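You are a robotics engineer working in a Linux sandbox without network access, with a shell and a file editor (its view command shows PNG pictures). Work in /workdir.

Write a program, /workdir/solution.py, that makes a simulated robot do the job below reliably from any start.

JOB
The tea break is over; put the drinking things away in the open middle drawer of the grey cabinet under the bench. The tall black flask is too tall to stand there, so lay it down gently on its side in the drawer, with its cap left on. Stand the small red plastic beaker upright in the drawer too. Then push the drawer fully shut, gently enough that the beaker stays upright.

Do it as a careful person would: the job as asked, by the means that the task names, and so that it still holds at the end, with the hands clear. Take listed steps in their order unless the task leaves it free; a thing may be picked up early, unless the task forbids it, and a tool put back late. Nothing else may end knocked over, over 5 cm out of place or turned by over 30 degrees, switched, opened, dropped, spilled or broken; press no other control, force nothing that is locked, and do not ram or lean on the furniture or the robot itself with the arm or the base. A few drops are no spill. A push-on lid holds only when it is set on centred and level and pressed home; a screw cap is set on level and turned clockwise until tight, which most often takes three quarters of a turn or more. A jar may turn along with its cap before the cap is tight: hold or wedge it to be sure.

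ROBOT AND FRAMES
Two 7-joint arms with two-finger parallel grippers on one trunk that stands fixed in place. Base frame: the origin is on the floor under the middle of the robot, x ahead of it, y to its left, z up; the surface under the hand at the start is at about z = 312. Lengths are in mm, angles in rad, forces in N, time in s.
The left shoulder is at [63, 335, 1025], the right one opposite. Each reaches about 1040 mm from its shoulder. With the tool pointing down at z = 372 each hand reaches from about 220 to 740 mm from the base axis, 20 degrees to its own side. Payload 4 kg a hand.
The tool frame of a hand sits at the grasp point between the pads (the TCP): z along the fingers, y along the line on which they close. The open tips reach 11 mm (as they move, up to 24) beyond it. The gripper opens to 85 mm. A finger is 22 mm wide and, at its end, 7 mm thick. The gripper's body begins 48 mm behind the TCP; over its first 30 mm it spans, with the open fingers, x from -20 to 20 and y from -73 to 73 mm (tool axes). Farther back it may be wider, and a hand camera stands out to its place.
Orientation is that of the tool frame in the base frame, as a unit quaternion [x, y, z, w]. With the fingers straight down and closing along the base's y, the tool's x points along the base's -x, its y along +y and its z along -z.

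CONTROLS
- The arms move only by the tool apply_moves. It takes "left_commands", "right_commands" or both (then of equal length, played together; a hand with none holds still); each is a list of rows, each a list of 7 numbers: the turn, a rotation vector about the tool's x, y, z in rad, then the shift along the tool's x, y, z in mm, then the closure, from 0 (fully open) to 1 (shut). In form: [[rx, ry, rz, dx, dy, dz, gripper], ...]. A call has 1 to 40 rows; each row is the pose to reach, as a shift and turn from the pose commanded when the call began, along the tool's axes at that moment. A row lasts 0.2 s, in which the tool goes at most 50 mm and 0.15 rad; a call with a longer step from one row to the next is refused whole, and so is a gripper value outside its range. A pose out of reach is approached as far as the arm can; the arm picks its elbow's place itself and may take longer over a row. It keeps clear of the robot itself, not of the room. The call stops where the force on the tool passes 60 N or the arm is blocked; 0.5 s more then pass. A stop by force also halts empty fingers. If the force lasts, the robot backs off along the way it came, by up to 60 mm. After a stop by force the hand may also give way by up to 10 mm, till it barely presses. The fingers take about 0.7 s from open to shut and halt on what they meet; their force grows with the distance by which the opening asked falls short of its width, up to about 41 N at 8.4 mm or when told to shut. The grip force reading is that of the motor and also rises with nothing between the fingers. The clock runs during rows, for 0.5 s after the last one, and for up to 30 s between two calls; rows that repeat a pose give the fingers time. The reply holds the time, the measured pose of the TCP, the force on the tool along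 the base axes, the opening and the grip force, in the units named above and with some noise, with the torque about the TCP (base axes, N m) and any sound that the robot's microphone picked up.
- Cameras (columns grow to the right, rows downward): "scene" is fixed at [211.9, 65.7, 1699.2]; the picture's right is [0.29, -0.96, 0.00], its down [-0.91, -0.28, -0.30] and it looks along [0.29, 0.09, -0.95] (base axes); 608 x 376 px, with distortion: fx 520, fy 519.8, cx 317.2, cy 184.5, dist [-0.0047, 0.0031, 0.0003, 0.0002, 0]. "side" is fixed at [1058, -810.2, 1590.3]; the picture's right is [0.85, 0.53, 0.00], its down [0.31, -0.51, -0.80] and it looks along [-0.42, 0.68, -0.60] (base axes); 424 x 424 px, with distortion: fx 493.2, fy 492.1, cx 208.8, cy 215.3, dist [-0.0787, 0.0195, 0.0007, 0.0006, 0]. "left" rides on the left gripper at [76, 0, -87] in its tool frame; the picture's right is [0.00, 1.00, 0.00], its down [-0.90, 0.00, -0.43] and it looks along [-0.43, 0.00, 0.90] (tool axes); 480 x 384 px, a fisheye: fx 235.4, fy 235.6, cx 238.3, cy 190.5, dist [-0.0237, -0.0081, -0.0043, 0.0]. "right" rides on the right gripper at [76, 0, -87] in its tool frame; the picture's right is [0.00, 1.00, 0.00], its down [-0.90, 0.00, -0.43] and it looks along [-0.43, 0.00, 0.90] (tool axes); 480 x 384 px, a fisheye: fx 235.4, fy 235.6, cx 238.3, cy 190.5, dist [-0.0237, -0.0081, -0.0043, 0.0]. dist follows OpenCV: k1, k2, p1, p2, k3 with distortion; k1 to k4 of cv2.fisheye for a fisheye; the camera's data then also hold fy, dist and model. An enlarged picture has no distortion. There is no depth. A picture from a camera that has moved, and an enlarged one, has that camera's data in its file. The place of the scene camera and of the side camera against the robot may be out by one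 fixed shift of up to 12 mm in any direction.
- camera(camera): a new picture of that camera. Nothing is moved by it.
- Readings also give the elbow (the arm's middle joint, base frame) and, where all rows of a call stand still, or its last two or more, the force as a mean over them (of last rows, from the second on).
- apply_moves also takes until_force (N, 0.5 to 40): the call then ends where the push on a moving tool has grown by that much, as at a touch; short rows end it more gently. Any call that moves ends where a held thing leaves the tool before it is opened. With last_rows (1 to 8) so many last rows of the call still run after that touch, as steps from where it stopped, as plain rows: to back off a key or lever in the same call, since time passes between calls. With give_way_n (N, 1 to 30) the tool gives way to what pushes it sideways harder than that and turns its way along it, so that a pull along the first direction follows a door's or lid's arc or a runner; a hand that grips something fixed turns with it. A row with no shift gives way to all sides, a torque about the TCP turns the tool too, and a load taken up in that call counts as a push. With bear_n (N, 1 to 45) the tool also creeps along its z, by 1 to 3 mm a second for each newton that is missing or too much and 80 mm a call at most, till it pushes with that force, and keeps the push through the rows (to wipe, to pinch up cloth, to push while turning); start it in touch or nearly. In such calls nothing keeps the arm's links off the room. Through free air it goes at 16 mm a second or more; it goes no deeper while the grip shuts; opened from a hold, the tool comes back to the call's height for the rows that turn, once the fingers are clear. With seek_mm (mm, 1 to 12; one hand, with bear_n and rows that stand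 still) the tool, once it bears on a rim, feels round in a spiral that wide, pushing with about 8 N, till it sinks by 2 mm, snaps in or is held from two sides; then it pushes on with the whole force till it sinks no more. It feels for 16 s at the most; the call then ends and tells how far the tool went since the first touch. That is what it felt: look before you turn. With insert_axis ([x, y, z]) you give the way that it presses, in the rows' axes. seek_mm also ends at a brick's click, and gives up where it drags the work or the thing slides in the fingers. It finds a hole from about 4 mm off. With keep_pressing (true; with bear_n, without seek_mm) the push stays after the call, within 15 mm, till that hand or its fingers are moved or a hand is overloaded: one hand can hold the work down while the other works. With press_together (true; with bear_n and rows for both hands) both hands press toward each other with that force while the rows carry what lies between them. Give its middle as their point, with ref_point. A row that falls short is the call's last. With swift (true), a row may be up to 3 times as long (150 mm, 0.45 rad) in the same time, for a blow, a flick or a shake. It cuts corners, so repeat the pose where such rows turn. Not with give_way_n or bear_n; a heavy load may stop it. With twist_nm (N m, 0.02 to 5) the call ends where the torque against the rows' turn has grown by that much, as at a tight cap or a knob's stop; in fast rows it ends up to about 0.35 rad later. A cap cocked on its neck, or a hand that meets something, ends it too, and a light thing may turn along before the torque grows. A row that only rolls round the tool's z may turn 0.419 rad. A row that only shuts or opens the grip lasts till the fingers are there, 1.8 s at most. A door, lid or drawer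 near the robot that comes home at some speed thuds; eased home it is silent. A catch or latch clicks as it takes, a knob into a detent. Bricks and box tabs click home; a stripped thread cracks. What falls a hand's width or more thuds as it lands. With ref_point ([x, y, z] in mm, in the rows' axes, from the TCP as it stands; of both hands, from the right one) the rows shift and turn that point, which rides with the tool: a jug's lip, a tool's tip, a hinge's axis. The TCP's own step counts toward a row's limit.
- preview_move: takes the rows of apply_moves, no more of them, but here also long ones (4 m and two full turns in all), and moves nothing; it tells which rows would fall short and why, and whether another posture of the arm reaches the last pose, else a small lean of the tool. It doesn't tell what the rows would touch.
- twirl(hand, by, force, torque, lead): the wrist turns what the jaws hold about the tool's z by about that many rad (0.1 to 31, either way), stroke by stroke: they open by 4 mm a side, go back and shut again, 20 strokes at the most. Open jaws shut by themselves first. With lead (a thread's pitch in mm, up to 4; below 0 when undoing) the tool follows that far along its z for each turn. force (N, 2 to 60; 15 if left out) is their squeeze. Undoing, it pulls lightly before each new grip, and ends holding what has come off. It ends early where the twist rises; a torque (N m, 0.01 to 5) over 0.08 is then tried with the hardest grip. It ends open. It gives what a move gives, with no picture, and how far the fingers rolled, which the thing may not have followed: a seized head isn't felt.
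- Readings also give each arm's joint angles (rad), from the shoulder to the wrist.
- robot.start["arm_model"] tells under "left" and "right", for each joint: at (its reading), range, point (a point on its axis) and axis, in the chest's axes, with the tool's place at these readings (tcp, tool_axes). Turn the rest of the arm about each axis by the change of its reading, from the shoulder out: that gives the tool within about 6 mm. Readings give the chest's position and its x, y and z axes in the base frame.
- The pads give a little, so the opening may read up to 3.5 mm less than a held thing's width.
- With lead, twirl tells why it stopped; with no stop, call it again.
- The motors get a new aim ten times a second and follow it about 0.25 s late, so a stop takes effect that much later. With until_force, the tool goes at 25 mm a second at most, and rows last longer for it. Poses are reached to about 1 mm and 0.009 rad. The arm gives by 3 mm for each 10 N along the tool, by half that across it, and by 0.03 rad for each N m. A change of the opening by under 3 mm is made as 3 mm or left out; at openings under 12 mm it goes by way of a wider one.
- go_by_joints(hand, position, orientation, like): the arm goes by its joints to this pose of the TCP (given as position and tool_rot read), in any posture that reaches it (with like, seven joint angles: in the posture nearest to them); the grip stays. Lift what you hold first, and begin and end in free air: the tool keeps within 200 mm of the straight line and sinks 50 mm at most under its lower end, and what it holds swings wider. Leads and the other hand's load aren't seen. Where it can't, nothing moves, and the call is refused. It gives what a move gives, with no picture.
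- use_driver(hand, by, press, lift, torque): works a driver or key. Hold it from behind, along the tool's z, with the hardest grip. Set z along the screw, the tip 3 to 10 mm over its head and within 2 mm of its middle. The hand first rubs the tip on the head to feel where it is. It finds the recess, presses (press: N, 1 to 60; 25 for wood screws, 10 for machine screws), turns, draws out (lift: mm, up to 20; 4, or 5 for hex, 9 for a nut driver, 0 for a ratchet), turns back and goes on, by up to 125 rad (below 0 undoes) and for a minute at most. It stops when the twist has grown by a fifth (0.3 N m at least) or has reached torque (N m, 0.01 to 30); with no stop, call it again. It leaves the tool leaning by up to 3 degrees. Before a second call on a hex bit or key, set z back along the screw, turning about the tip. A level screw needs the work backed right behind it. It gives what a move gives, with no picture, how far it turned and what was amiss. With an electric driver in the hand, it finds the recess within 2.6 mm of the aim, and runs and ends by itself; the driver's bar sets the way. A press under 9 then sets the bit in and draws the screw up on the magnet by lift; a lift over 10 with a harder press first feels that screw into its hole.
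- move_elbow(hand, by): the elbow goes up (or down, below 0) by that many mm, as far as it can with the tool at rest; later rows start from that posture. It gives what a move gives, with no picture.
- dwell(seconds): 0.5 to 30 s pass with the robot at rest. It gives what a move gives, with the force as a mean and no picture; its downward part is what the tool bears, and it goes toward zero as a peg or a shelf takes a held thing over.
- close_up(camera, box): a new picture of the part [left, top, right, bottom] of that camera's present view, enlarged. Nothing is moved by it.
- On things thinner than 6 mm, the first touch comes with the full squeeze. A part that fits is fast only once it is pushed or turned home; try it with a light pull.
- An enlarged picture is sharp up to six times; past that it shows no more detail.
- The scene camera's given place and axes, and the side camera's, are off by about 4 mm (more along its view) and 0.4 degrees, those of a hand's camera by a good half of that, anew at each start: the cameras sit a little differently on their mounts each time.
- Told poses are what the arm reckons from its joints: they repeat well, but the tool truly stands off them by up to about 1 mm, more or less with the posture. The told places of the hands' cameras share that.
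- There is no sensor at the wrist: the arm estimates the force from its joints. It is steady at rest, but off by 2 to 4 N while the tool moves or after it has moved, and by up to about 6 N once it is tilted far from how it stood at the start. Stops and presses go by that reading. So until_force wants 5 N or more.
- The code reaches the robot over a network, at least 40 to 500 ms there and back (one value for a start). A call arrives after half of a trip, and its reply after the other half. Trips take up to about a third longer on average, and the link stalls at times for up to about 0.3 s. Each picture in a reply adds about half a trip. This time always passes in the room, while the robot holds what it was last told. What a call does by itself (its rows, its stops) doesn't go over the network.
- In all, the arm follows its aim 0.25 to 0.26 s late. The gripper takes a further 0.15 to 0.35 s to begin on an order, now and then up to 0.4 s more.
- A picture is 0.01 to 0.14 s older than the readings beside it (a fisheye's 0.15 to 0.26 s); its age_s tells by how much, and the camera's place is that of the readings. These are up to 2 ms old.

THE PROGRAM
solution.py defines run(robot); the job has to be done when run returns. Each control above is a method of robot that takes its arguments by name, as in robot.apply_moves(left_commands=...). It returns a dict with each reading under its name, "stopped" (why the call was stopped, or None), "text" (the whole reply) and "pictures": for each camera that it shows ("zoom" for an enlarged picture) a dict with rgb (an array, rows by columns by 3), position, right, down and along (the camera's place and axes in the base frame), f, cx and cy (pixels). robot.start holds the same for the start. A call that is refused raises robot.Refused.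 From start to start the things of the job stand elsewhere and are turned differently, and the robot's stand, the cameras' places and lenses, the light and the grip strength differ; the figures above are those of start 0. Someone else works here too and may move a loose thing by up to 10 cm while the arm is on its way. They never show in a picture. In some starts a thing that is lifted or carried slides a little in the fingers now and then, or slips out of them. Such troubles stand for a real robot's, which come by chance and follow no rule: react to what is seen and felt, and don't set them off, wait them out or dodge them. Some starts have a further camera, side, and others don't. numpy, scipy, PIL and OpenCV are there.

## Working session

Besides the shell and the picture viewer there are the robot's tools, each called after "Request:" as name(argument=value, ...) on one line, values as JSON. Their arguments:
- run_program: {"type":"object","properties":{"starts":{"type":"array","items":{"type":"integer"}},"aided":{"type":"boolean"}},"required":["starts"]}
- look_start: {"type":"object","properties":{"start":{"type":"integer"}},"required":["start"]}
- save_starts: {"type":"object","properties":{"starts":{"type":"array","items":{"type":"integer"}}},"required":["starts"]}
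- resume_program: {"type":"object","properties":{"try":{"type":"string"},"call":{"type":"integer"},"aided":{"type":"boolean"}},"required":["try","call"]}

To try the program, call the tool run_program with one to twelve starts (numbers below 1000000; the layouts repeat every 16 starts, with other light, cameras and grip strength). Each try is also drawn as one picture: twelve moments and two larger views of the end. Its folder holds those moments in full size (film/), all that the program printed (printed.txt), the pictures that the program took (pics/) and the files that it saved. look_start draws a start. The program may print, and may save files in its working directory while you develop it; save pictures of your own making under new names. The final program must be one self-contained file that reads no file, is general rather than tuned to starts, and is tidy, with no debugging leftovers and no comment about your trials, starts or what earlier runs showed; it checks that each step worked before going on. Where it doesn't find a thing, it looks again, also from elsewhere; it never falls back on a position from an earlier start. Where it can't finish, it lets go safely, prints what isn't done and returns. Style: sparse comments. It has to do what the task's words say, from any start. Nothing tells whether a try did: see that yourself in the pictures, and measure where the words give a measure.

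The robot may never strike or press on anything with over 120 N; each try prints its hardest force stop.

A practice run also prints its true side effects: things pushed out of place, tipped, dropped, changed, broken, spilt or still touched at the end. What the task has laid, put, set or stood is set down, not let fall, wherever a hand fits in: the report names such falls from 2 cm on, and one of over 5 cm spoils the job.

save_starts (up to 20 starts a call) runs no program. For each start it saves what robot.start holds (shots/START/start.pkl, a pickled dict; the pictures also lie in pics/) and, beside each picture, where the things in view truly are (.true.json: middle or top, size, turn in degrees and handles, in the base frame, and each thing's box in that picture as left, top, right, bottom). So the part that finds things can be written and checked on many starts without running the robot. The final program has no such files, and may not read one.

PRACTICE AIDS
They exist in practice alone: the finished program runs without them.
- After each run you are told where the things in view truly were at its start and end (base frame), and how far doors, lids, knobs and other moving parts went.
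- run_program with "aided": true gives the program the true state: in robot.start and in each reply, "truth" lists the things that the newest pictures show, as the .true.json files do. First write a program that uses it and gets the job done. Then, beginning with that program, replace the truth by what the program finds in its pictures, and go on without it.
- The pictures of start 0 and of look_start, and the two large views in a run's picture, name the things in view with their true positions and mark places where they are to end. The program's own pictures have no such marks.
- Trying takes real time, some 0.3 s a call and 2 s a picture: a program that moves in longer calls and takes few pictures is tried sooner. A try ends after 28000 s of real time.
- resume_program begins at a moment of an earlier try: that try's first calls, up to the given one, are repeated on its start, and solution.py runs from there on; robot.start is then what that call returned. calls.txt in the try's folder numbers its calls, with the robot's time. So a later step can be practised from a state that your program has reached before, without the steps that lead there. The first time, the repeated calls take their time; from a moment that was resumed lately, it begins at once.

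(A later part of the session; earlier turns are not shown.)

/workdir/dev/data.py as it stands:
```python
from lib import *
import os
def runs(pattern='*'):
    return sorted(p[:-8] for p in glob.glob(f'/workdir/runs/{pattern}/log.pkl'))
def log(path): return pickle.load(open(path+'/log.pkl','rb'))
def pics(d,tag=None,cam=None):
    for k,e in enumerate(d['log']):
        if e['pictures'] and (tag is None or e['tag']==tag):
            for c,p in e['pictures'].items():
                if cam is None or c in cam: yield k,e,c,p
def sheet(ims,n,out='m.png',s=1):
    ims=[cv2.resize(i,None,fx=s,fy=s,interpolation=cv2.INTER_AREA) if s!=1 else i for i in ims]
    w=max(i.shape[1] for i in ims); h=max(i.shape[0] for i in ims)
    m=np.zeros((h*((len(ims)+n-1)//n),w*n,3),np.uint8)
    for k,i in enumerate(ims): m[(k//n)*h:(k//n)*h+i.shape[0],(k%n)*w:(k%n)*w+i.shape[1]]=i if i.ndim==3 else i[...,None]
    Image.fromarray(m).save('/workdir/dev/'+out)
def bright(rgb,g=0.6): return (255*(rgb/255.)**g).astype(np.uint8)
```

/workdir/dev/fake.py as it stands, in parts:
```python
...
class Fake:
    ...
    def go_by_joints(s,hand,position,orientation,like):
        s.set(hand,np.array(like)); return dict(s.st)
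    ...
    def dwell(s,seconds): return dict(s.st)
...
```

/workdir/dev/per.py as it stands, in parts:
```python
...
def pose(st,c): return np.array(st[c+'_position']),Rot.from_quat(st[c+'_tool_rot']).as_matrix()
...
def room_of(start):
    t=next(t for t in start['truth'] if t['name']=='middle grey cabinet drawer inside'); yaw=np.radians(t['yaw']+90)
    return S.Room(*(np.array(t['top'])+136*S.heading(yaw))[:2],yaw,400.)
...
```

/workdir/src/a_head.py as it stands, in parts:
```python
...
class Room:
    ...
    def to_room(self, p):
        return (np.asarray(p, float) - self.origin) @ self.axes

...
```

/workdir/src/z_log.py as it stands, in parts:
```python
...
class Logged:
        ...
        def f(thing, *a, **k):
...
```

Request:
run_program(starts=[34,35,36,37,38,39,40,41,42,43,44,45], aided=true)

```text
start 34: the program ran to its end; ended at 334 s after 123 calls; force stops 0; side effects: none; picture: runs/011_start34/film.png
truly, at the start (base frame, mm): black flask middle [529.0, 307.0, 911.0], turned -123.0 degrees; middle grey cabinet drawer inside top [603.0, -62.0, 312.0], turned -45.0 degrees; red beaker middle [801.0, 210.0, 814.0], turned -89.0 degrees; middle grey cabinet drawer middle [558.0, -107.0, 348.0], slid to 400.0 (shut 0.0, open 455.0); flask cap middle [529.0, 307.0, 1035.0], turned -123.0 degrees
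truly, at the end (base frame, mm): black flask middle [877.0, 131.0, 346.0], turned 135.0 degrees; red beaker middle [803.0, 251.0, 346.0], turned -31.0 degrees; middle grey cabinet drawer middle [841.0, 176.0, 348.0], slid to -0.0 (shut 0.0, open 455.0); top grey cabinet drawer middle [843.0, 179.0, 503.0], slid to 0.0 (shut 0.0, open 455.0); ribbed case lid middle [520.0, 687.0, 869.0], turned 45.0 degrees; card case middle [520.0, 687.0, 866.0], turned 45.0 degrees; ribbed case lid middle [518.0, 690.0, 844.0], turned 49.0 degrees; card case middle [518.0, 690.0, 841.0], turned 49.0 degrees; ribbed case lid middle [471.0, 778.0, 844.0], turned 37.0 degrees
truly, parts that move: middle grey cabinet drawer slides from 0 (shut) to 455 (open) mm: 400 at the start, 0 to 400 on the way, -0 at the end; top grey cabinet drawer slides from 0 (shut) to 455 (open) mm: 0 at the start, 0 to 0 on the way, 0 at the end; bottom grey cabinet drawer slides from 0 (shut) to 455 (open) mm: 0 at the start, 0 to 0 on the way, 0 at the end
  66 pick 162.2 stopped in row 10 (left hand): the force on the tool changed by as much as was asked; the commanded pose now lies on the row's lin None
The beaker needs another go: the fingers met something.
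The flask and the beaker are in the drawer, and the drawer is shut.

start 35: the program ran to its end; ended at 311 s after 106 calls; force stops 0; side effects: none; picture: runs/011_start35/film.png
truly, at the start (base frame, mm): black flask middle [707.0, 235.0, 911.0], turned 13.0 degrees; middle grey cabinet drawer inside top [639.0, -26.0, 312.0], turned -45.0 degrees; red beaker middle [643.0, 401.0, 814.0], turned 145.0 degrees; middle grey cabinet drawer middle [593.0, -71.0, 348.0], slid to 400.0 (shut 0.0, open 455.0); flask cap middle [707.0, 235.0, 1035.0], turned 13.0 degrees
truly, at the end (base frame, mm): black flask middle [918.0, 160.0, 346.0], turned -45.0 degrees; red beaker middle [751.0, 202.0, 346.0], turned 99.0 degrees; middle grey cabinet drawer middle [876.0, 212.0, 348.0], slid to -0.0 (shut 0.0, open 455.0); top grey cabinet drawer middle [879.0, 214.0, 503.0], slid to 0.0 (shut 0.0, open 455.0); ribbed case lid middle [555.0, 723.0, 869.0], turned 45.0 degrees; card case middle [555.0, 723.0, 866.0], turned 45.0 degrees; ribbed case lid middle [553.0, 725.0, 844.0], turned 49.0 degrees; ribbed case lid middle [506.0, 814.0, 844.0], turned 37.0 degrees; card case middle [553.0, 725.0, 841.0], turned 49.0 degrees; ribbed case lid middle [556.0, 726.0, 819.0], turned 45.0 degrees; ribbed case lid middle [509.0, 813.0, 819.0], turned 39.0 degrees
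truly, parts that move: middle grey cabinet drawer slides from 0 (shut) to 455 (open) mm: 400 at the start, 0 to 400 on the way, -0 at the end; top grey cabinet drawer slides from 0 (shut) to 455 (open) mm: 0 at the start, 0 to 0 on the way, 0 at the end; bottom grey cabinet drawer slides from 0 (shut) to 455 (open) mm: 0 at the start, 0 to 0 on the way, 0 at the end
The flask and the beaker are in the drawer, and the drawer is shut.

start 36: the program ran to its end; ended at 280 s after 110 calls; force stops 0; side effects: none; picture: runs/011_start36/film.png
truly, at the start (base frame, mm): black flask middle [544.0, 248.0, 911.0], turned 6.0 degrees; middle grey cabinet drawer inside top [603.0, -61.0, 312.0], turned -45.0 degrees; red beaker middle [681.0, 213.0, 814.0], turned -132.0 degrees; middle grey cabinet drawer middle [558.0, -107.0, 348.0], slid to 400.0 (shut 0.0, open 455.0); flask cap middle [544.0, 248.0, 1035.0], turned 6.0 degrees
truly, at the end (base frame, mm): black flask middle [863.0, 111.0, 346.0], turned -45.0 degrees; red beaker middle [750.0, 201.0, 346.0], turned 176.0 degrees; middle grey cabinet drawer middle [840.0, 176.0, 348.0], slid to -0.0 (shut 0.0, open 455.0); top grey cabinet drawer middle [843.0, 179.0, 503.0], slid to 0.0 (shut 0.0, open 455.0); ribbed case lid middle [519.0, 688.0, 869.0], turned 45.0 degrees; ribbed case lid middle [518.0, 690.0, 844.0], turned 49.0 degrees; card case middle [518.0, 690.0, 841.0], turned 49.0 degrees; ribbed case lid middle [470.0, 778.0, 844.0], turned 37.0 degrees
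truly, parts that move: middle grey cabinet drawer slides from 0 (shut) to 455 (open) mm: 400 at the start, 0 to 444.3 on the way, -0 at the end; top grey cabinet drawer slides from 0 (shut) to 455 (open) mm: 0 at the start, 0 to 0 on the way, 0 at the end; bottom grey cabinet drawer slides from 0 (shut) to 455 (open) mm: 0 at the start, 0 to 0 on the way, 0 at the end
The flask and the beaker are in the drawer, and the drawer is shut.

start 37: the program ran to its end; ended at 283 s after 107 calls; force stops 0; side effects: none; picture: runs/011_start37/film.png
truly, at the start (base frame, mm): black flask middle [634.0, 324.0, 911.0], turned 157.0 degrees; middle grey cabinet drawer inside top [674.0, -62.0, 312.0], turned -45.0 degrees; red beaker middle [682.0, 141.0, 814.0], turned 135.0 degrees; middle grey cabinet drawer middle [628.0, -107.0, 348.0], slid to 400.0 (shut 0.0, open 455.0); ribbed case lid middle [404.0, 806.0, 791.0], turned -39.0 degrees; ribbed case lid middle [590.0, 687.0, 869.0], turned 45.0 degrees; card case middle [590.0, 687.0, 866.0], turned 45.0 degrees; ribbed case lid middle [541.0, 778.0, 844.0], turned 37.0 degrees; ribbed case lid middle [589.0, 690.0, 844.0], turned 49.0 degrees; card case middle [589.0, 690.0, 841.0], turned 49.0 degrees; ribbed case lid middle [544.0, 778.0, 819.0], turned 39.0 degrees; ribbed case lid middle [592.0, 690.0, 819.0], turned 45.0 degrees; card case middle [544.0, 778.0, 816.0], turned 39.0 degrees; card case middle [592.0, 690.0, 816.0], turned 45.0 degrees; ribbed case lid middle [545.0, 780.0, 794.0], turned 38.0 degrees; ribbed case lid middle [592.0, 689.0, 794.0], turned 48.0 degrees
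truly, at the end (base frame, mm): black flask middle [957.0, 121.0, 346.0], turned 134.0 degrees; red beaker middle [790.0, 173.0, 346.0], turned 93.0 degrees; middle grey cabinet drawer middle [911.0, 176.0, 348.0], slid to -0.0 (shut 0.0, open 455.0); top grey cabinet drawer middle [914.0, 179.0, 503.0], slid to 0.0 (shut 0.0, open 455.0); ribbed case lid middle [590.0, 687.0, 869.0], turned 45.0 degrees
truly, parts that move: middle grey cabinet drawer slides from 0 (shut) to 455 (open) mm: 400 at the start, 0 to 400 on the way, -0 at the end; top grey cabinet drawer slides from 0 (shut) to 455 (open) mm: 0 at the start, 0 to 0 on the way, 0 at the end; bottom grey cabinet drawer slides from 0 (shut) to 455 (open) mm: 0 at the start, 0 to 0 on the way, 0 at the end
The flask and the beaker are in the drawer, and the drawer is shut.

start 38: the program ran to its end; ended at 302 s after 123 calls; force stops 0; side effects: none; picture: runs/011_start38/film.png
truly, at the start (base frame, mm): black flask middle [455.0, 372.0, 911.0], turned -143.0 degrees; middle grey cabinet drawer inside top [639.0, -26.0, 312.0], turned -45.0 degrees; red beaker middle [693.0, 314.0, 814.0], turned 121.0 degrees; middle grey cabinet drawer middle [593.0, -72.0, 348.0], slid to 400.0 (shut 0.0, open 455.0); flask cap middle [455.0, 372.0, 1035.0], turned -143.0 degrees
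truly, at the end (base frame, mm): black flask middle [915.0, 164.0, 346.0], turned 135.0 degrees; red beaker middle [793.0, 245.0, 346.0], turned 42.0 degrees; middle grey cabinet drawer middle [876.0, 211.0, 348.0], slid to -0.0 (shut 0.0, open 455.0); top grey cabinet drawer middle [879.0, 214.0, 503.0], slid to 0.0 (shut 0.0, open 455.0)
truly, parts that move: middle grey cabinet drawer slides from 0 (shut) to 455 (open) mm: 400 at the start, 0 to 400 on the way, -0 at the end; top grey cabinet drawer slides from 0 (shut) to 455 (open) mm: 0 at the start, 0 to 0 on the way, 0 at the end; bottom grey cabinet drawer slides from 0 (shut) to 455 (open) mm: 0 at the start, 0 to 0 on the way, 0 at the end
The beaker needs another go: it is not where it was.
The flask and the beaker are in the drawer, and the drawer is shut.

start 39: the program ran to its end; ended at 323 s after 125 calls; force stops 0; side effects: none; picture: runs/011_start39/film.png
truly, at the start (base frame, mm): black flask middle [455.0, 336.0, 911.0], turned 167.0 degrees; middle grey cabinet drawer inside top [639.0, -97.0, 312.0], turned -45.0 degrees; red beaker middle [725.0, 210.0, 814.0], turned 142.0 degrees; middle grey cabinet drawer middle [593.0, -142.0, 348.0], slid to 400.0 (shut 0.0, open 455.0); flask cap middle [455.0, 336.0, 1035.0], turned 167.0 degrees
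truly, at the end (base frame, mm): black flask middle [916.0, 92.0, 346.0], turned 135.0 degrees; red beaker middle [884.0, 255.0, 346.0], turned 138.0 degrees; middle grey cabinet drawer middle [876.0, 141.0, 348.0], slid to -0.0 (shut 0.0, open 455.0); top grey cabinet drawer middle [879.0, 144.0, 503.0], slid to 0.0 (shut 0.0, open 455.0); ribbed case lid middle [555.0, 652.0, 869.0], turned 45.0 degrees; card case middle [555.0, 652.0, 866.0], turned 45.0 degrees; ribbed case lid middle [553.0, 654.0, 844.0], turned 49.0 degrees; ribbed case lid middle [506.0, 743.0, 844.0], turned 37.0 degrees
truly, parts that move: middle grey cabinet drawer slides from 0 (shut) to 455 (open) mm: 400 at the start, 0 to 400 on the way, -0 at the end; top grey cabinet drawer slides from 0 (shut) to 455 (open) mm: 0 at the start, 0 to 0 on the way, 0 at the end; bottom grey cabinet drawer slides from 0 (shut) to 455 (open) mm: 0 at the start, 0 to 0 on the way, 0 at the end
The beaker needs another go: it is not where it was.
The flask and the beaker are in the drawer, and the drawer is shut.

start 40: the program ran to its end; ended at 305 s after 106 calls; force stops 0; side effects: none; picture: runs/011_start40/film.png
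truly, at the start (base frame, mm): black flask middle [499.0, 270.0, 911.0], turned 30.0 degrees; middle grey cabinet drawer inside top [674.0, -132.0, 312.0], turned -45.0 degrees; red beaker middle [735.0, 106.0, 814.0], turned -15.0 degrees; middle grey cabinet drawer middle [629.0, -177.0, 348.0], slid to 400.0 (shut 0.0, open 455.0); flask cap middle [499.0, 270.0, 1035.0], turned 30.0 degrees
truly, at the end (base frame, mm): black flask middle [953.0, 57.0, 346.0], turned -45.0 degrees; red beaker middle [829.0, 136.0, 346.0], turned -42.0 degrees; middle grey cabinet drawer middle [911.0, 106.0, 348.0], slid to -0.0 (shut 0.0, open 455.0); top grey cabinet drawer middle [914.0, 108.0, 503.0], slid to 0.0 (shut 0.0, open 455.0); ribbed case lid middle [590.0, 617.0, 869.0], turned 45.0 degrees; card case middle [590.0, 617.0, 866.0], turned 45.0 degrees; ribbed case lid middle [541.0, 708.0, 844.0], turned 37.0 degrees
truly, parts that move: middle grey cabinet drawer slides from 0 (shut) to 455 (open) mm: 400 at the start, 0 to 400 on the way, -0 at the end; top grey cabinet drawer slides from 0 (shut) to 455 (open) mm: 0 at the start, 0 to 0 on the way, 0 at the end; bottom grey cabinet drawer slides from 0 (shut) to 455 (open) mm: 0 at the start, 0 to 0 on the way, 0 at the end
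The flask and the beaker are in the drawer, and the drawer is shut.

start 41: the program ran to its end; ended at 273 s after 101 calls; force stops 0; side effects: red beaker tipped; picture: runs/011_start41/film.png
truly, at the start (base frame, mm): black flask middle [441.0, 393.0, 911.0], turned -118.0 degrees; middle grey cabinet drawer inside top [603.0, -62.0, 312.0], turned -45.0 degrees; red beaker middle [695.0, 224.0, 814.0], turned -78.0 degrees; middle grey cabinet drawer middle [558.0, -107.0, 348.0], slid to 400.0 (shut 0.0, open 455.0); flask cap middle [441.0, 393.0, 1035.0], turned -118.0 degrees; ribbed case lid middle [621.0, 635.0, 844.0], turned 63.0 degrees; ribbed case lid middle [520.0, 687.0, 869.0], turned 45.0 degrees; card case middle [621.0, 635.0, 841.0], turned 63.0 degrees; card case middle [520.0, 687.0, 866.0], turned 45.0 degrees; ribbed case lid middle [518.0, 690.0, 844.0], turned 49.0 degrees; ribbed case lid middle [621.0, 639.0, 819.0], turned 59.0 degrees; ribbed case lid middle [745.0, 503.0, 791.0], turned -48.0 degrees; card case middle [518.0, 690.0, 841.0], turned 49.0 degrees
truly, at the end (base frame, mm): black flask middle [875.0, 125.0, 346.0], turned 135.0 degrees; red beaker middle [810.0, 208.0, 354.0], turned 45.0 degrees; middle grey cabinet drawer middle [841.0, 176.0, 348.0], slid to -0.0 (shut 0.0, open 455.0); top grey cabinet drawer middle [843.0, 179.0, 503.0], slid to 0.0 (shut 0.0, open 455.0); ribbed case lid middle [520.0, 687.0, 869.0], turned 45.0 degrees; card case middle [520.0, 687.0, 866.0], turned 45.0 degrees; ribbed case lid middle [518.0, 690.0, 844.0], turned 49.0 degrees; ribbed case lid middle [471.0, 778.0, 844.0], turned 37.0 degrees; card case middle [471.0, 778.0, 841.0], turned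 37.0 degrees; ribbed case lid middle [521.0, 690.0, 819.0], turned 45.0 degrees; ribbed case lid middle [474.0, 778.0, 819.0], turned 39.0 degrees
truly, parts that move: middle grey cabinet drawer slides from 0 (shut) to 455 (open) mm: 400 at the start, 0 to 400 on the way, -0 at the end; top grey cabinet drawer slides from 0 (shut) to 455 (open) mm: 0 at the start, 0 to 0 on the way, 0 at the end; bottom grey cabinet drawer slides from 0 (shut) to 455 (open) mm: 0 at the start, 0 to 0 on the way, 0 at the end
  77 put/travel 181.0 stopped (left hand): the held thing left the tool; the commanded pose is now the measured one None
The beaker needs another go: it slipped out of the fingers.
  78 grip 182.9 None thud, thud
The flask and the beaker are in the drawer, and the drawer is shut.

start 42: the program ran to its end; ended at 285 s after 108 calls; force stops 0; side effects: none; picture: runs/011_start42/film.png
truly, at the start (base frame, mm): black flask middle [499.0, 252.0, 911.0], turned -12.0 degrees; middle grey cabinet drawer inside top [639.0, -97.0, 312.0], turned -45.0 degrees; red beaker middle [664.0, 378.0, 814.0], turned 92.0 degrees; middle grey cabinet drawer middle [593.0, -142.0, 348.0], slid to 400.0 (shut 0.0, open 455.0); flask cap middle [499.0, 252.0, 1035.0], turned -12.0 degrees; ribbed case lid middle [656.0, 600.0, 844.0], turned 63.0 degrees
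truly, at the end (base frame, mm): black flask middle [910.0, 93.0, 346.0], turned -45.0 degrees; red beaker middle [793.0, 175.0, 346.0], turned 16.0 degrees; middle grey cabinet drawer middle [876.0, 141.0, 348.0], slid to -0.0 (shut 0.0, open 455.0); top grey cabinet drawer middle [879.0, 143.0, 503.0], slid to 0.0 (shut 0.0, open 455.0); ribbed case lid middle [555.0, 652.0, 869.0], turned 45.0 degrees; card case middle [555.0, 652.0, 866.0], turned 45.0 degrees; ribbed case lid middle [553.0, 654.0, 844.0], turned 49.0 degrees; ribbed case lid middle [506.0, 743.0, 844.0], turned 37.0 degrees
truly, parts that move: middle grey cabinet drawer slides from 0 (shut) to 455 (open) mm: 400 at the start, 0 to 400 on the way, -0 at the end; top grey cabinet drawer slides from 0 (shut) to 455 (open) mm: 0 at the start, 0 to 0 on the way, 0 at the end; bottom grey cabinet drawer slides from 0 (shut) to 455 (open) mm: 0 at the start, 0 to 0 on the way, 0 at the end
The flask and the beaker are in the drawer, and the drawer is shut.

start 43: the program ran to its end; ended at 372 s after 129 calls; force stops 0; side effects: none; picture: runs/011_start43/film.png
truly, at the start (base frame, mm): black flask middle [897.0, 1.0, 911.0], turned -29.0 degrees; middle grey cabinet drawer inside top [504.0, -179.0, 312.0], turned -135.0 degrees; red beaker middle [817.0, -154.0, 814.0], turned -83.0 degrees; middle grey cabinet drawer middle [459.0, -133.0, 348.0], slid to 400.0 (shut 0.0, open 455.0); finished case crate middle [474.0, -587.0, 865.0], turned -135.0 degrees; ribbed case lid middle [593.0, -545.0, 831.0], turned -43.0 degrees; ribbed case lid middle [594.0, -544.0, 806.0], turned -45.0 degrees; ribbed case lid middle [528.0, -611.0, 806.0], turned -42.0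 degrees; card case middle [528.0, -611.0, 803.0], turned -42.0 degrees
truly, at the end (base frame, mm): black flask middle [692.0, -459.0, 346.0], turned -134.0 degrees; red beaker middle [734.0, -293.0, 346.0], turned -29.0 degrees; middle grey cabinet drawer middle [742.0, -416.0, 348.0], slid to -0.0 (shut 0.0, open 455.0); top grey cabinet drawer middle [744.0, -419.0, 503.0], slid to 0.0 (shut 0.0, open 455.0)
truly, parts that move: middle grey cabinet drawer slides from 0 (shut) to 455 (open) mm: 400 at the start, 0 to 400 on the way, -0 at the end; top grey cabinet drawer slides from 0 (shut) to 455 (open) mm: 0 at the start, 0 to 0 on the way, 0 at the end; bottom grey cabinet drawer slides from 0 (shut) to 455 (open) mm: 0 at the start, 0 to 0 on the way, 0 at the end
The flask needs another go: it slid in the fingers.
The beaker needs another go: the flask has moved.
The flask and the beaker are in the drawer, and the drawer is shut.

start 44: the program ran to its end; ended at 343 s after 128 calls; force stops 0; side effects: none; picture: runs/011_start44/film.png
truly, at the start (base frame, mm): black flask middle [486.0, 350.0, 911.0], turned 82.0 degrees; middle grey cabinet drawer inside top [639.0, -97.0, 312.0], turned -45.0 degrees; red beaker middle [621.0, 199.0, 814.0], turned 54.0 degrees; middle grey cabinet drawer middle [593.0, -142.0, 348.0], slid to 400.0 (shut 0.0, open 455.0); flask cap middle [486.0, 349.0, 1035.0], turned 82.0 degrees
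truly, at the end (base frame, mm): black flask middle [918.0, 92.0, 346.0], turned -45.0 degrees; red beaker middle [754.0, 135.0, 346.0], turned 15.0 degrees; middle grey cabinet drawer middle [876.0, 141.0, 348.0], slid to -0.0 (shut 0.0, open 455.0); top grey cabinet drawer middle [879.0, 144.0, 503.0], slid to 0.0 (shut 0.0, open 455.0); ribbed case lid middle [555.0, 652.0, 869.0], turned 45.0 degrees; card case middle [555.0, 652.0, 866.0], turned 45.0 degrees; ribbed case lid middle [553.0, 654.0, 844.0], turned 49.0 degrees; ribbed case lid middle [506.0, 743.0, 844.0], turned 37.0 degrees
truly, parts that move: middle grey cabinet drawer slides from 0 (shut) to 455 (open) mm: 400 at the start, 0 to 400 on the way, -0 at the end; top grey cabinet drawer slides from 0 (shut) to 455 (open) mm: 0 at the start, 0 to 0 on the way, 0 at the end; bottom grey cabinet drawer slides from 0 (shut) to 455 (open) mm: 0 at the start, 0 to 0 on the way, 0 at the end
The beaker needs another go: it is not where it was.
The flask and the beaker are in the drawer, and the drawer is shut.

start 45: the program ran to its end; ended at 351 s after 126 calls; force stops 0; side effects: none; picture: runs/011_start45/film.png
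truly, at the start (base frame, mm): black flask middle [636.0, 327.0, 911.0], turned -56.0 degrees; middle grey cabinet drawer inside top [603.0, -61.0, 312.0], turned -45.0 degrees; red beaker middle [726.0, 96.0, 814.0], turned -132.0 degrees; middle grey cabinet drawer middle [558.0, -107.0, 348.0], slid to 400.0 (shut 0.0, open 455.0); ribbed case lid middle [519.0, 688.0, 869.0], turned 45.0 degrees; card case middle [519.0, 688.0, 866.0], turned 45.0 degrees; ribbed case lid middle [518.0, 690.0, 844.0], turned 49.0 degrees; ribbed case lid middle [470.0, 778.0, 844.0], turned 37.0 degrees; card case middle [518.0, 690.0, 841.0], turned 49.0 degrees; card case middle [470.0, 778.0, 841.0], turned 37.0 degrees; ribbed case lid middle [521.0, 691.0, 819.0], turned 45.0 degrees; ribbed case lid middle [473.0, 778.0, 819.0], turned 39.0 degrees; card case middle [521.0, 691.0, 816.0], turned 45.0 degrees; ribbed case lid middle [333.0, 806.0, 791.0], turned -39.0 degrees; ribbed case lid middle [521.0, 690.0, 794.0], turned 48.0 degrees; ribbed case lid middle [474.0, 780.0, 794.0], turned 38.0 degrees
truly, at the end (base frame, mm): black flask middle [882.0, 122.0, 346.0], turned -45.0 degrees; red beaker middle [759.0, 208.0, 346.0], turned 153.0 degrees; middle grey cabinet drawer middle [840.0, 176.0, 348.0], slid to -0.0 (shut 0.0, open 455.0); top grey cabinet drawer middle [843.0, 179.0, 503.0], slid to 0.0 (shut 0.0, open 455.0); ribbed case lid middle [519.0, 688.0, 869.0], turned 45.0 degrees; card case middle [519.0, 688.0, 866.0], turned 45.0 degrees; ribbed case lid middle [518.0, 690.0, 844.0], turned 49.0 degrees; card case middle [518.0, 690.0, 841.0], turned 49.0 degrees; ribbed case lid middle [470.0, 778.0, 844.0], turned 37.0 degrees
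truly, parts that move: middle grey cabinet drawer slides from 0 (shut) to 455 (open) mm: 400 at the start, 0 to 400 on the way, -0 at the end; top grey cabinet drawer slides from 0 (shut) to 455 (open) mm: 0 at the start, 0 to 0 on the way, 0 at the end; bottom grey cabinet drawer slides from 0 (shut) to 455 (open) mm: 0 at the start, 0 to 0 on the way, 0 at the end
The beaker needs another go: it is not where it was.
The flask and the beaker are in the drawer, and the drawer is shut.
```

```bash
cd /workdir; cat > dev/trace.py <<'E'
from per import *
d=log('/workdir/runs/'+sys.argv[1]); rm=room_of(d['start']); a,b=map(int,sys.argv[2:4])
for k,e in list(enumerate(d['log']))[a:b]:
    st=e['state']; ar=e['args']; h=ar.get('hand') or ar.get('camera') or [x for x in ar if 'commands' in x][0].split('_')[0]
    if e['name']=='camera':
        T=e['truth']; f=lambda n:(f"{n.split()[1]} {rm.to_room(T[n]['centre']).round(0)} t{T[n].get('tilt')}" if n in T else '')
        print(k,'cam',h,e['tag'],f('black flask'),f('red beaker'),T.get('middle grey cabinet drawer',{}).get('centre') and rm.to_room(T['middle grey cabinet drawer']['centre']).round(0)[0])
    else:
        p,R=pose(st,h); print(k,e['name'][:5],h,e['tag'],st['clock'],rm.to_room(p).round(0),'z',(R[:,2]@rm.axes).round(2),'w',st[h+'_width'],'g',st[h+'_finger_force'],'F',st[h+'_wrist_force'],'STOP' if st['stopped'] else '',st.get('heard') or '')
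E
cd dev; python trace.py 011_start41 62 90; tail -22 ../runs/011_start41/notes.txt | cut -c1-140; python - <<'E'
from per import *
d=log('/workdir/runs/011_start41'); print(d['log'][77]['text'][:900]); print(d['log'][78]['text'][:400])
E
```

```text
62 cam left pick/check_other/track flask [-214.  -64.  345.] t90 beaker [131. 137. 814.] t0 -200.0
63 cam right pick/check_other/track flask [-214.  -64.  345.] t90 beaker [131. 137. 814.] t0 -200.0
64 apply left pick 163.8 [ 95. 152. 904.] z [ 0.  0. -1.] w 36.3 g 0.1 F [0.6, 0.8, -1.1]  
65 cam scene pick/check_other/track flask [-214.  -64.  345.] t90 beaker [131. 137. 814.] t0 -200.0
66 cam left pick/check_other/track flask [-214.  -64.  345.] t90 beaker [131. 137. 814.] t0 -200.0
67 cam right pick/check_other/track flask [-214.  -64.  345.] t90 beaker [131. 137. 814.] t0 -200.0
68 apply left pick 169.6 [ 94. 152. 844.] z [-0.01 -0.   -1.  ] w 36.3 g 0.1 F [0.7, -1.1, -0.1]  
69 cam scene pick/check_other/track flask [-214.  -64.  345.] t90 beaker [131. 137. 814.] t0 -200.0
70 cam left pick/check_other/track flask [-214.  -64.  345.] t90 beaker [131. 137. 814.] t0 -200.0
71 cam right pick/check_other/track flask [-214.  -64.  345.] t90 beaker [131. 137. 814.] t0 -200.0
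72 apply left pick/grip 174.2 [ 94. 152. 845.] z [ 0.   -0.01 -1.  ] w 5.7 g 35.6 F [1.1, -1.2, 2.0]  
73 apply left pick 176.0 [ 95. 151. 895.] z [-0.01 -0.   -1.  ] w 5.7 g 36.0 F [-0.1, -0.5, -2.4]  
74 cam scene put/track flask [-214.  -64.  345.] t90 beaker [131. 135. 862.] t2 -200.0
75 cam left put/track flask [-214.  -64.  345.] t90 beaker [131. 135. 861.] t2 -200.0
76 cam right put/track flask [-214.  -64.  345.] t90 beaker [131. 135. 861.] t2 -200.0
77 go_by left put/travel 181.0 [-127.   17.  948.] z [-0.16 -0.24 -0.96] w 0.0 g 27.2 F [-3.3, -4.7, -1.0] STOP 
78 apply left grip 182.9 [-121.   19.  946.] z [-0.15 -0.24 -0.96] w 35.9 g 0.0 F [-0.2, -1.4, -1.5]  thud, thud
79 apply left back_off 185.4 [-100.   49. 1072.] z [-0.15 -0.24 -0.96] w 35.9 g 0.1 F [-0.8, -0.9, -2.3]  
80 cam scene find flask [-214.  -60.  346.] t90 beaker [-196.   45.  354.] t88 -200.0
81 cam right find flask [-214.  -60.  346.] t90 beaker [-196.   45.  354.] t88 -200.0
82 cam left find flask [-214.  -60.  346.] t90 beaker [-196.   45.  354.] t88 -200.0
83 cam side find flask [-214.  -60.  346.] t90 beaker [-196.   45.  354.] t88 -200.0
84 go_by left shut/use/travel 216.4 [  56.  164. 1100.] z [-0.22 -0.34 -0.91] w 35.9 g 0.1 F [-0.6, -2.0, -1.4]  
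85 go_by left shut/use/travel 218.6 [ 152.  304. 1134.] z [-0.21 -0.49 -0.85] w 35.9 g 0.1 F [0.2, 0.2, -2.5]  
86 go_by left shut/use/travel 220.7 [ 194.  446. 1169.] z [-0.09 -0.64 -0.76] w 35.9 g 0.2 F [1.0, -1.2, -3.0]  
87 go_by left shut/use/travel 222.9 [ 193.  573. 1199.] z [ 0.1  -0.73 -0.68] w 35.9 g 0.1 F [0.6, -1.3, -3.1]  
88 go_by left shut/use/travel 225.0 [ 167.  678. 1226.] z [ 0.34 -0.73 -0.59] w 35.9 g 0.0 F [0.9, -1.6, -3.8]  
89 apply right shut/grip 227.1 [-716. -184. 1214.] z [ 0.87 -0.01 -0.49] w 0.0 g 30.4 F [0.1, -7.1, 2.3]  
51 find beaker [1, 1] fit 0.00 err [  27. -379. -468.] tilt 0/0 t 0.5
64 pick/check_other/track flask [1, 0] fit 0.52 err [ 2. -0.  1.] tilt 90/90 t 1.4
64 pick/track beaker [0, 1] fit 0.56 err [ 1. -1.  0.] tilt 0/0 t 0.3
68 pick/check_other/track flask [1, 0] fit 0.45 err [ 1. -2.  1.] tilt 90/90 t 1.2
68 pick/track beaker [0, 1] fit 0.54 err [ 1. -2.  0.] tilt 0/0 t 0.2
72 pick/check_other/track flask [1, 0] fit 0.40 err [ 0. -2.  1.] tilt 90/90 t 1.3
72 pick/track beaker [0, 1] fit 0.49 err [ 1. -1.  0.] tilt 0/0 t 0.3
77 put/track flask [1, 0] fit 0.44 err [ 2. -1.  1.] tilt 90/90 t 1.1
84 find beaker [0, 0] fit 0.03 err [293. 140. 468.] tilt 84/88 t 5.2
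84 find beaker [0, 1] fit 0.02 err [343. 199. 460.] tilt 0/88 t 0.9
84 find beaker [1, 0] fit 0.33 err [ 4. -0.  0.] tilt 84/88 t 2.0
84 find beaker [1, 1] fit 0.42 err [ 2. -3. -8.] tilt 0/88 t 0.7
84 check_both/find flask [0, 0] fit 0.36 err [-193.  907.  468.] tilt 90/90 t 4.6
84 check_both/find flask [0, 1] fit 0.17 err [-152.  920.  567.] tilt 0/90 t 0.7
84 check_both/find flask [1, 0] fit 0.70 err [ 1. -1.  0.] tilt 90/90 t 1.9
84 check_both/find flask [1, 1] fit 0.23 err [-51. -52.  99.] tilt 0/90 t 0.7
84 check_both/find beaker [0, 0] fit 0.03 err [293. 140. 468.] tilt 84/88 t 5.3
84 check_both/find beaker [0, 1] fit 0.02 err [344. 200. 460.] tilt 0/88 t 0.9
84 check_both/find beaker [1, 0] fit 0.33 err [ 4. -0.  0.] tilt 84/88 t 1.8
84 check_both/find beaker [1, 1] fit 0.42 err [ 2. -3. -8.] tilt 0/88 t 0.6
  97 shut 266.3 None click
  98 shut 269.1 stopped in row 10 (right hand): the force on the tool changed by as much as was asked; the commanded pose now lies on the ro
clock: 181.0
left_position: [596.8, -43.5, 948.3]
left_tool_rot: [0.726, -0.672, 0.118, 0.086]
left_wrist_force: [-3.3, -4.7, -1.0]
left_torque: [0.52, -0.44, 0.02]
left_width: 0.0
left_finger_force: 27.2
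left_joint angles: [0.318, 0.799, -0.4, 1.072, 0.082, 1.103, 0.89]
left_elbow: [347.1, 241.8, 1320.0]
right_position: [323.0, -602.8, 1213.7]
right_tool_rot: [0.812, 0.289, 0.461, -0.21]
right_wrist_force: [1.0, -6.7, 2.6]
right_torque: [0.37, 0.39, 0.89]
right_width: 85.3
right_finger_force: 0.1
right_joint angles: [-2.1, 0.749, -1.415, 1.33, -0.323, 1.609, 1.422]
right_elbow: [-92.0, -567.8, 1336.9]
chest position: [-0.1, -0.6, 1024.7]
chest axes: [[1.0, -0.0002, 0.0002], [0.0002, 1.0, 0.0004], [-0.0002, -0.0004, 1.0]]
stopped (left hand): the held thing left the tool; the commanded pose is now the measured one
clock: 182.9
left_position: [600.3, -38.5, 946.0]
left_tool_rot: [0.729, -0.669, 0.117, 0.083]
left_wrist_force: [-0.2, -1.4, -1.5]
left_mean force: [-0.35, -1.35, -1.71]
left_torque: [0.08, -0.14, 0.12]
left_width: 35.9
left_finger_force: 0.0
left_joint angles: [0.318, 0.801, -0.393, 1.07, 0.086, 1.105, 0.885]
left_elbow: [346.9, 241.9, 1319.0]
right_position: [323.1, -602.0, 1213.5]
right_tool_r
```

View /workdir/runs/011_start41/film.png

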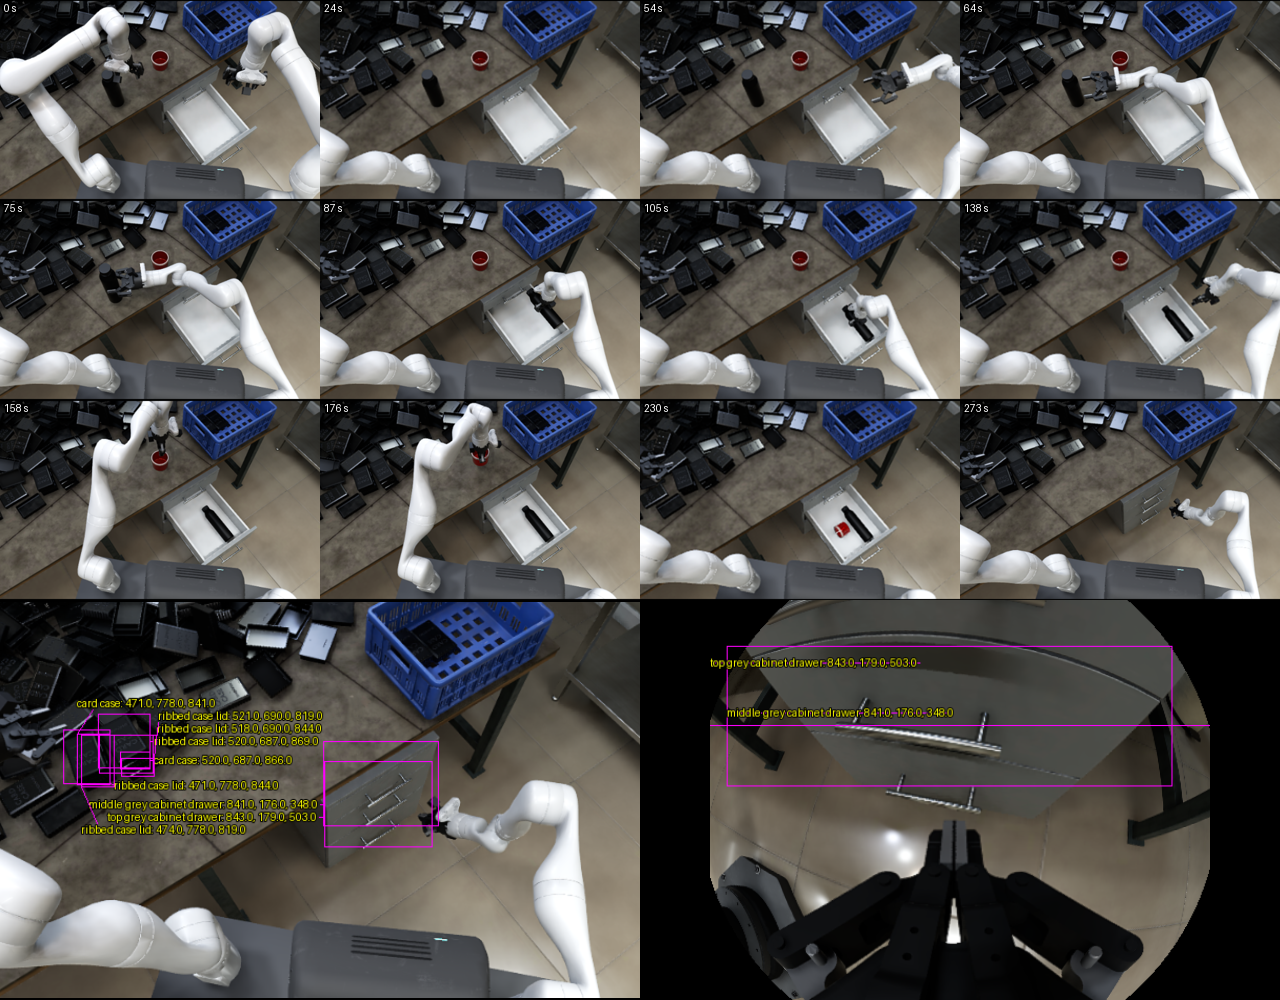

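```bash
cd /workdir; sed -n 74,82p runs/011_start41/calls.txt | cut -c1-200; cd dev; python - <<'E'
from per import *
d=log('/workdir/runs/011_start41'); a=d['log'][77]['args']
open('/workdir/solution.py','w').write(f'''
def run(robot):
    r=robot.go_by_joints(**{a!r})
    print(r['clock'], r['stopped'], r.get('heard'))
    r=robot.dwell(seconds=0.5)
    print(r['clock'], r.get('heard'))
''')
E
echo; python trace.py 011_start36 0 200 | awk '/cam/{x=$NF; if (x!=last) print; last=x; next} /shut/{print}' | cut -c1-170; echo; python trace.py 011_start34 57 70 | cut -c1-170
```

```text
74 176.0 s apply_moves
75 176.2 s camera
76 176.6 s camera
77 176.9 s camera
78 181.0 s go_by_joints
79 182.9 s apply_moves
80 185.4 s apply_moves
81 185.6 s camera
82 185.9 s camera

9 cam scene survey flask [ 41. 260. 911.] t0 beaker [113. 139. 814.] t0 -200.0
50 cam scene find flask [-276.  -61.  345.] t90 beaker [113. 139. 814.] t0 -244.0
90 cam scene find flask [-276.  -61.  345.] t90 beaker [-294.   81.  346.] t0 -245.0
94 go_by left shut/use/travel 230.5 [-130.   85.  856.] z [-0.03 -0.2  -0.98] w 29.9 g 0.0 F [-1.8, -2.2, -0.3]  
95 go_by left shut/use/travel 232.3 [ 153.  319. 1054.] z [ 0.26 -0.19 -0.95] w 29.9 g 0.1 F [-2.0, -0.6, 1.0]  
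96 go_by left shut/use/travel 234.7 [  90.  649. 1198.] z [ 0.31 -0.35 -0.89] w 29.9 g 0.0 F [-1.6, 0.8, 1.2]  
97 apply right shut/grip 236.7 [-717. -184. 1214.] z [ 0.87 -0.01 -0.49] w 0.0 g 23.5 F [-1.2, -1.0, -2.3]  
98 go_by right shut/travel 239.0 [-679. -250. 1136.] z [ 0.98  0.03 -0.2 ] w 0.0 g 23.6 F [-1.7, 0.4, -4.0]  
99 go_by right shut/travel 240.7 [-627. -305. 1009.] z [ 1.   -0.04 -0.06] w 0.0 g 23.3 F [0.1, 1.1, -5.1]  
100 go_by right shut/travel 242.6 [-572. -323.  790.] z [ 0.97 -0.15 -0.17] w 0.0 g 22.8 F [-1.1, 0.8, -4.1]  
101 go_by right shut/travel 244.4 [-584. -238.  547.] z [ 0.82 -0.09 -0.56] w 0.0 g 23.3 F [-0.5, 0.4, -3.1]  
102 go_by right shut/travel 246.9 [-485. -132.  442.] z [ 0.69 -0.01 -0.73] w 0.0 g 23.3 F [-0.6, -0.4, -1.9]  
103 apply right shut 252.9 [-406. -132.  442.] z [ 0.7  -0.02 -0.72] w 0.0 g 23.5 F [-2.7, -2.2, -4.1]  
104 apply right shut 261.0 [-234. -131.  441.] z [ 0.77 -0.07 -0.63] w 0.0 g 23.8 F [-3.6, -1.0, -5.0]  
105 apply right shut 268.8 [ -64. -129.  439.] z [ 0.84 -0.14 -0.53] w 0.0 g 23.3 F [-2.4, -1.8, -3.5]  
106 apply right shut 274.5 [ -29. -128.  437.] z [ 0.84 -0.14 -0.52] w 0.0 g 23.6 F [-0.2, -0.9, -3.0]  click
107 apply right shut 276.8 [ -25. -129.  437.] z [ 0.85 -0.15 -0.5 ] w 0.0 g 23.3 F [-2.0, -1.2, -1.3] STOP 
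108 apply right shut 278.0 [ -35. -129.  438.] z [ 0.85 -0.14 -0.51] w 0.0 g 23.3 F [-0.2, 2.3, -3.8]  
109 apply right shut 280.4 [-145. -129.  439.] z [ 0.81 -0.11 -0.58] w 0.0 g 22.7 F [-0.4, 0.8, -1.3]  

57 go_by left pick/travel 148.3 [ 227.  409. 1151.] z [ 0.28 -0.14 -0.95] w 36.0 g 0.0 F [-1.1, 0.9, 0.6]  
58 go_by left pick/travel 150.5 [189. 108. 969.] z [ 0.21 -0.14 -0.97] w 36.0 g 0.1 F [-0.7, 0.5, 0.4]  
59 cam scene pick/check_other/track flask [-207.  -57.  346.] t90 beaker [196.  52. 814.] t0 -200.0
60 cam left pick/check_other/track flask [-207.  -57.  346.] t90 beaker [196.  52. 814.] t0 -200.0
61 cam right pick/check_other/track flask [-207.  -57.  346.] t90 beaker [196.  52. 814.] t0 -200.0
62 apply left pick 156.8 [204.  95. 901.] z [ 0.21 -0.16 -0.96] w 36.0 g 0.1 F [-1.6, 0.5, 0.3]  
63 cam scene pick/check_other/track flask [-207.  -57.  346.] t90 beaker [196.  52. 814.] t0 -200.0
64 cam left pick/check_other/track flask [-207.  -57.  346.] t90 beaker [196.  52. 814.] t0 -200.0
65 cam right pick/check_other/track flask [-207.  -57.  346.] t90 beaker [196.  52. 814.] t0 -200.0
66 apply left pick 162.2 [212.  86. 871.] z [ 0.21 -0.16 -0.96] w 36.0 g 0.1 F [0.0, 0.0, 1.0] STOP 
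67 apply left back_off 164.7 [184. 106. 996.] z [ 0.21 -0.16 -0.96] w 36.0 g 0.1 F [-1.3, -1.6, 0.6]  
68 cam scene find flask [-207.  -57.  346.] t90 beaker [234. 101. 814.] t0 -200.0
69 cam right find flask [-207.  -57.  346.] t90 beaker [234. 101. 814.] t0 -200.0
```

Request:
resume_program(try="011_start41", call=77, aided=true)

```text
start 41: the program ran to its end; ended at 180 s after 2 calls; force stops 0; side effects: none; picture: runs/012_start41/film.png
truly, at the start (base frame, mm): black flask middle [441.0, 393.0, 911.0], turned -118.0 degrees; middle grey cabinet drawer inside top [603.0, -62.0, 312.0], turned -45.0 degrees; red beaker middle [695.0, 224.0, 814.0], turned -78.0 degrees; middle grey cabinet drawer middle [558.0, -107.0, 348.0], slid to 400.0 (shut 0.0, open 455.0); flask cap middle [441.0, 393.0, 1035.0], turned -118.0 degrees; ribbed case lid middle [621.0, 635.0, 844.0], turned 63.0 degrees; ribbed case lid middle [520.0, 687.0, 869.0], turned 45.0 degrees; card case middle [621.0, 635.0, 841.0], turned 63.0 degrees; card case middle [520.0, 687.0, 866.0], turned 45.0 degrees; ribbed case lid middle [518.0, 690.0, 844.0], turned 49.0 degrees; ribbed case lid middle [621.0, 639.0, 819.0], turned 59.0 degrees; ribbed case lid middle [745.0, 503.0, 791.0], turned -48.0 degrees; card case middle [518.0, 690.0, 841.0], turned 49.0 degrees
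truly, at the end (base frame, mm): black flask middle [593.0, -163.0, 345.0], turned 134.0 degrees; middle grey cabinet drawer inside top [603.0, -62.0, 312.0], turned -45.0 degrees; red beaker middle [684.0, 76.0, 814.0], turned -96.0 degrees; middle grey cabinet drawer middle [558.0, -107.0, 348.0], slid to 400.0 (shut 0.0, open 455.0); ribbed case lid middle [969.0, 28.0, 831.0], turned 46.0 degrees; ribbed case lid middle [969.0, 28.0, 806.0], turned 45.0 degrees; finished case crate middle [1011.0, -92.0, 865.0], turned -45.0 degrees
truly, parts that move: middle grey cabinet drawer slides from 0 (shut) to 455 (open) mm: 400 at the start, 400 to 400 on the way, 400 at the end; top grey cabinet drawer slides from 0 (shut) to 455 (open) mm: 0 at the start, 0 to 0 on the way, 0 at the end
178.6 stopped (left hand): the held thing left the tool; the commanded pose is now the measured one None
179.8 None
```

```bash
cd /workdir/dev; python trace.py 011_start36 32 52 | cut -c1-170; grep -v find ../runs/011_start36/notes.txt | cut -c1-120 | sed -n 7,20p
```

```text
32 cam left pick/check_hold flask [ 40. 261. 962.] t1 beaker [113. 139. 814.] t0 -200.0
33 cam right pick/check_hold flask [ 40. 261. 961.] t1 beaker [113. 139. 814.] t0 -200.0
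34 go_by right put/travel 70.4 [ -89.  272. 1019.] z [ 0.17  0.94 -0.31] w 68.3 g 42.5 F [0.8, 1.0, -5.4]  
35 go_by right put/travel 73.1 [-304.  144.  686.] z [-0.31  0.58 -0.76] w 67.7 g 40.1 F [-1.3, -0.2, -1.4]  
36 go_by right put/travel 76.8 [-206.  -62.  597.] z [-0. -0. -1.] w 66.5 g 41.9 F [0.3, 0.3, -3.4]  
37 cam scene put/check_other/track flask [-274.  -62.  565.] t62 beaker [113. 139. 814.] t0 -200.0
38 cam left put/check_other/track flask [-274.  -62.  564.] t62 beaker [113. 139. 814.] t0 -200.0
39 cam right put/check_other/track flask [-275.  -61.  564.] t62 beaker [113. 139. 814.] t0 -200.0
40 apply right put 83.2 [-203.  -62.  496.] z [-0.01  0.   -1.  ] w 66.5 g 41.7 F [1.7, 2.3, 0.9]  
41 apply right put 88.1 [-205.  -61.  392.] z [-0.01  0.   -1.  ] w 66.5 g 42.0 F [0.9, 2.5, 1.2]  
42 apply right put/set_down 93.5 [-207.  -62.  355.] z [-0.01  0.   -1.  ] w 66.0 g 41.3 F [-0.9, 1.1, 1.9]  
43 apply right put/set_down 96.3 [-205.  -62.  342.] z [-0.  0. -1.] w 66.0 g 41.5 F [1.9, 0.2, -1.4] STOP 
44 apply right put/set_down 97.3 [-205.  -62.  347.] z [-0.  0. -1.] w 66.5 g 41.5 F [1.4, -0.3, -0.3]  
45 apply right put/set_down 98.8 [-205.  -62.  347.] z [ 0.  0. -1.] w 66.5 g 41.5 F [0.2, 1.3, -2.6] STOP 
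46 apply right put/set_down 99.6 [-204.  -61.  352.] z [ 0.  0. -1.] w 66.5 g 42.1 F [0.1, -0.7, -0.8]  
47 apply right put/set_down 101.7 [-204.  -62.  347.] z [ 0.  0. -1.] w 66.5 g 41.4 F [-0.4, 0.8, -2.6] STOP 
48 apply right put/set_down/grip 103.3 [-204.  -62.  347.] z [ 0.  0. -1.] w 85.2 g 0.0 F [0.0, 0.3, -0.3]  
49 apply right put 107.3 [-206.  -62.  596.] z [ 0.  0. -1.] w 85.2 g 0.1 F [0.8, 1.2, -1.1]  
50 cam scene find flask [-276.  -61.  345.] t90 beaker [113. 139. 814.] t0 -244.0
51 cam right find flask [-276.  -61.  345.] t90 beaker [113. 139. 814.] t0 -244.0
34 pick/check_hold flask [0, 1] fit 0.48 err [-0.  0.  4.] tilt 4/1 t 0.1
34 pick/check_hold flask [0, 1] fit 0.48 err [ 1.  1. -1.] tilt 2/1 t 0.1
34 pick/check_hold flask [0, 1] fit 0.42 err [1. 0. 5.] tilt 1/1 t 0.1
34 put/track beaker [0, 1] fit 0.48 err [-1.  2.  0.] tilt 0/0 t 0.5
40 put/check_other/track beaker [0, 1] fit 0.47 err [-1.  1.  0.] tilt 0/0 t 0.5
40 put/check_hold flask [0, 0] fit 0.20 err [62. 60. 39.] tilt 99/62 t 0.1
40 put/check_hold flask [0, 0] fit 0.24 err [27. 23. 37.] tilt 88/62 t 0.1
40 put/check_hold flask [0, 0] fit 0.23 err [24. 22. 37.] tilt 89/62 t 0.1
  43 put/set_down 96.3 stopped in row 11 (right hand): the force on the tool changed by as much as was asked; the comman
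  45 put/set_down 98.8 stopped in row 4 (right hand): the force on the tool changed by as much as was asked; the command
  47 put/set_down 101.7 stopped in row 7 (right hand): the force on the tool changed by as much as was asked; the comman
65 pick/check_other/track flask [1, 0] fit 0.26 err [ 2. -4.  1.] tilt 90/90 t 1.3
65 pick/track beaker [0, 1] fit 0.52 err [0. 1. 0.] tilt 0/0 t 0.2
69 pick/check_other/track flask [1, 0] fit 0.18 err [ 2. -8.  1.] tilt 90/90 t 1.1
```

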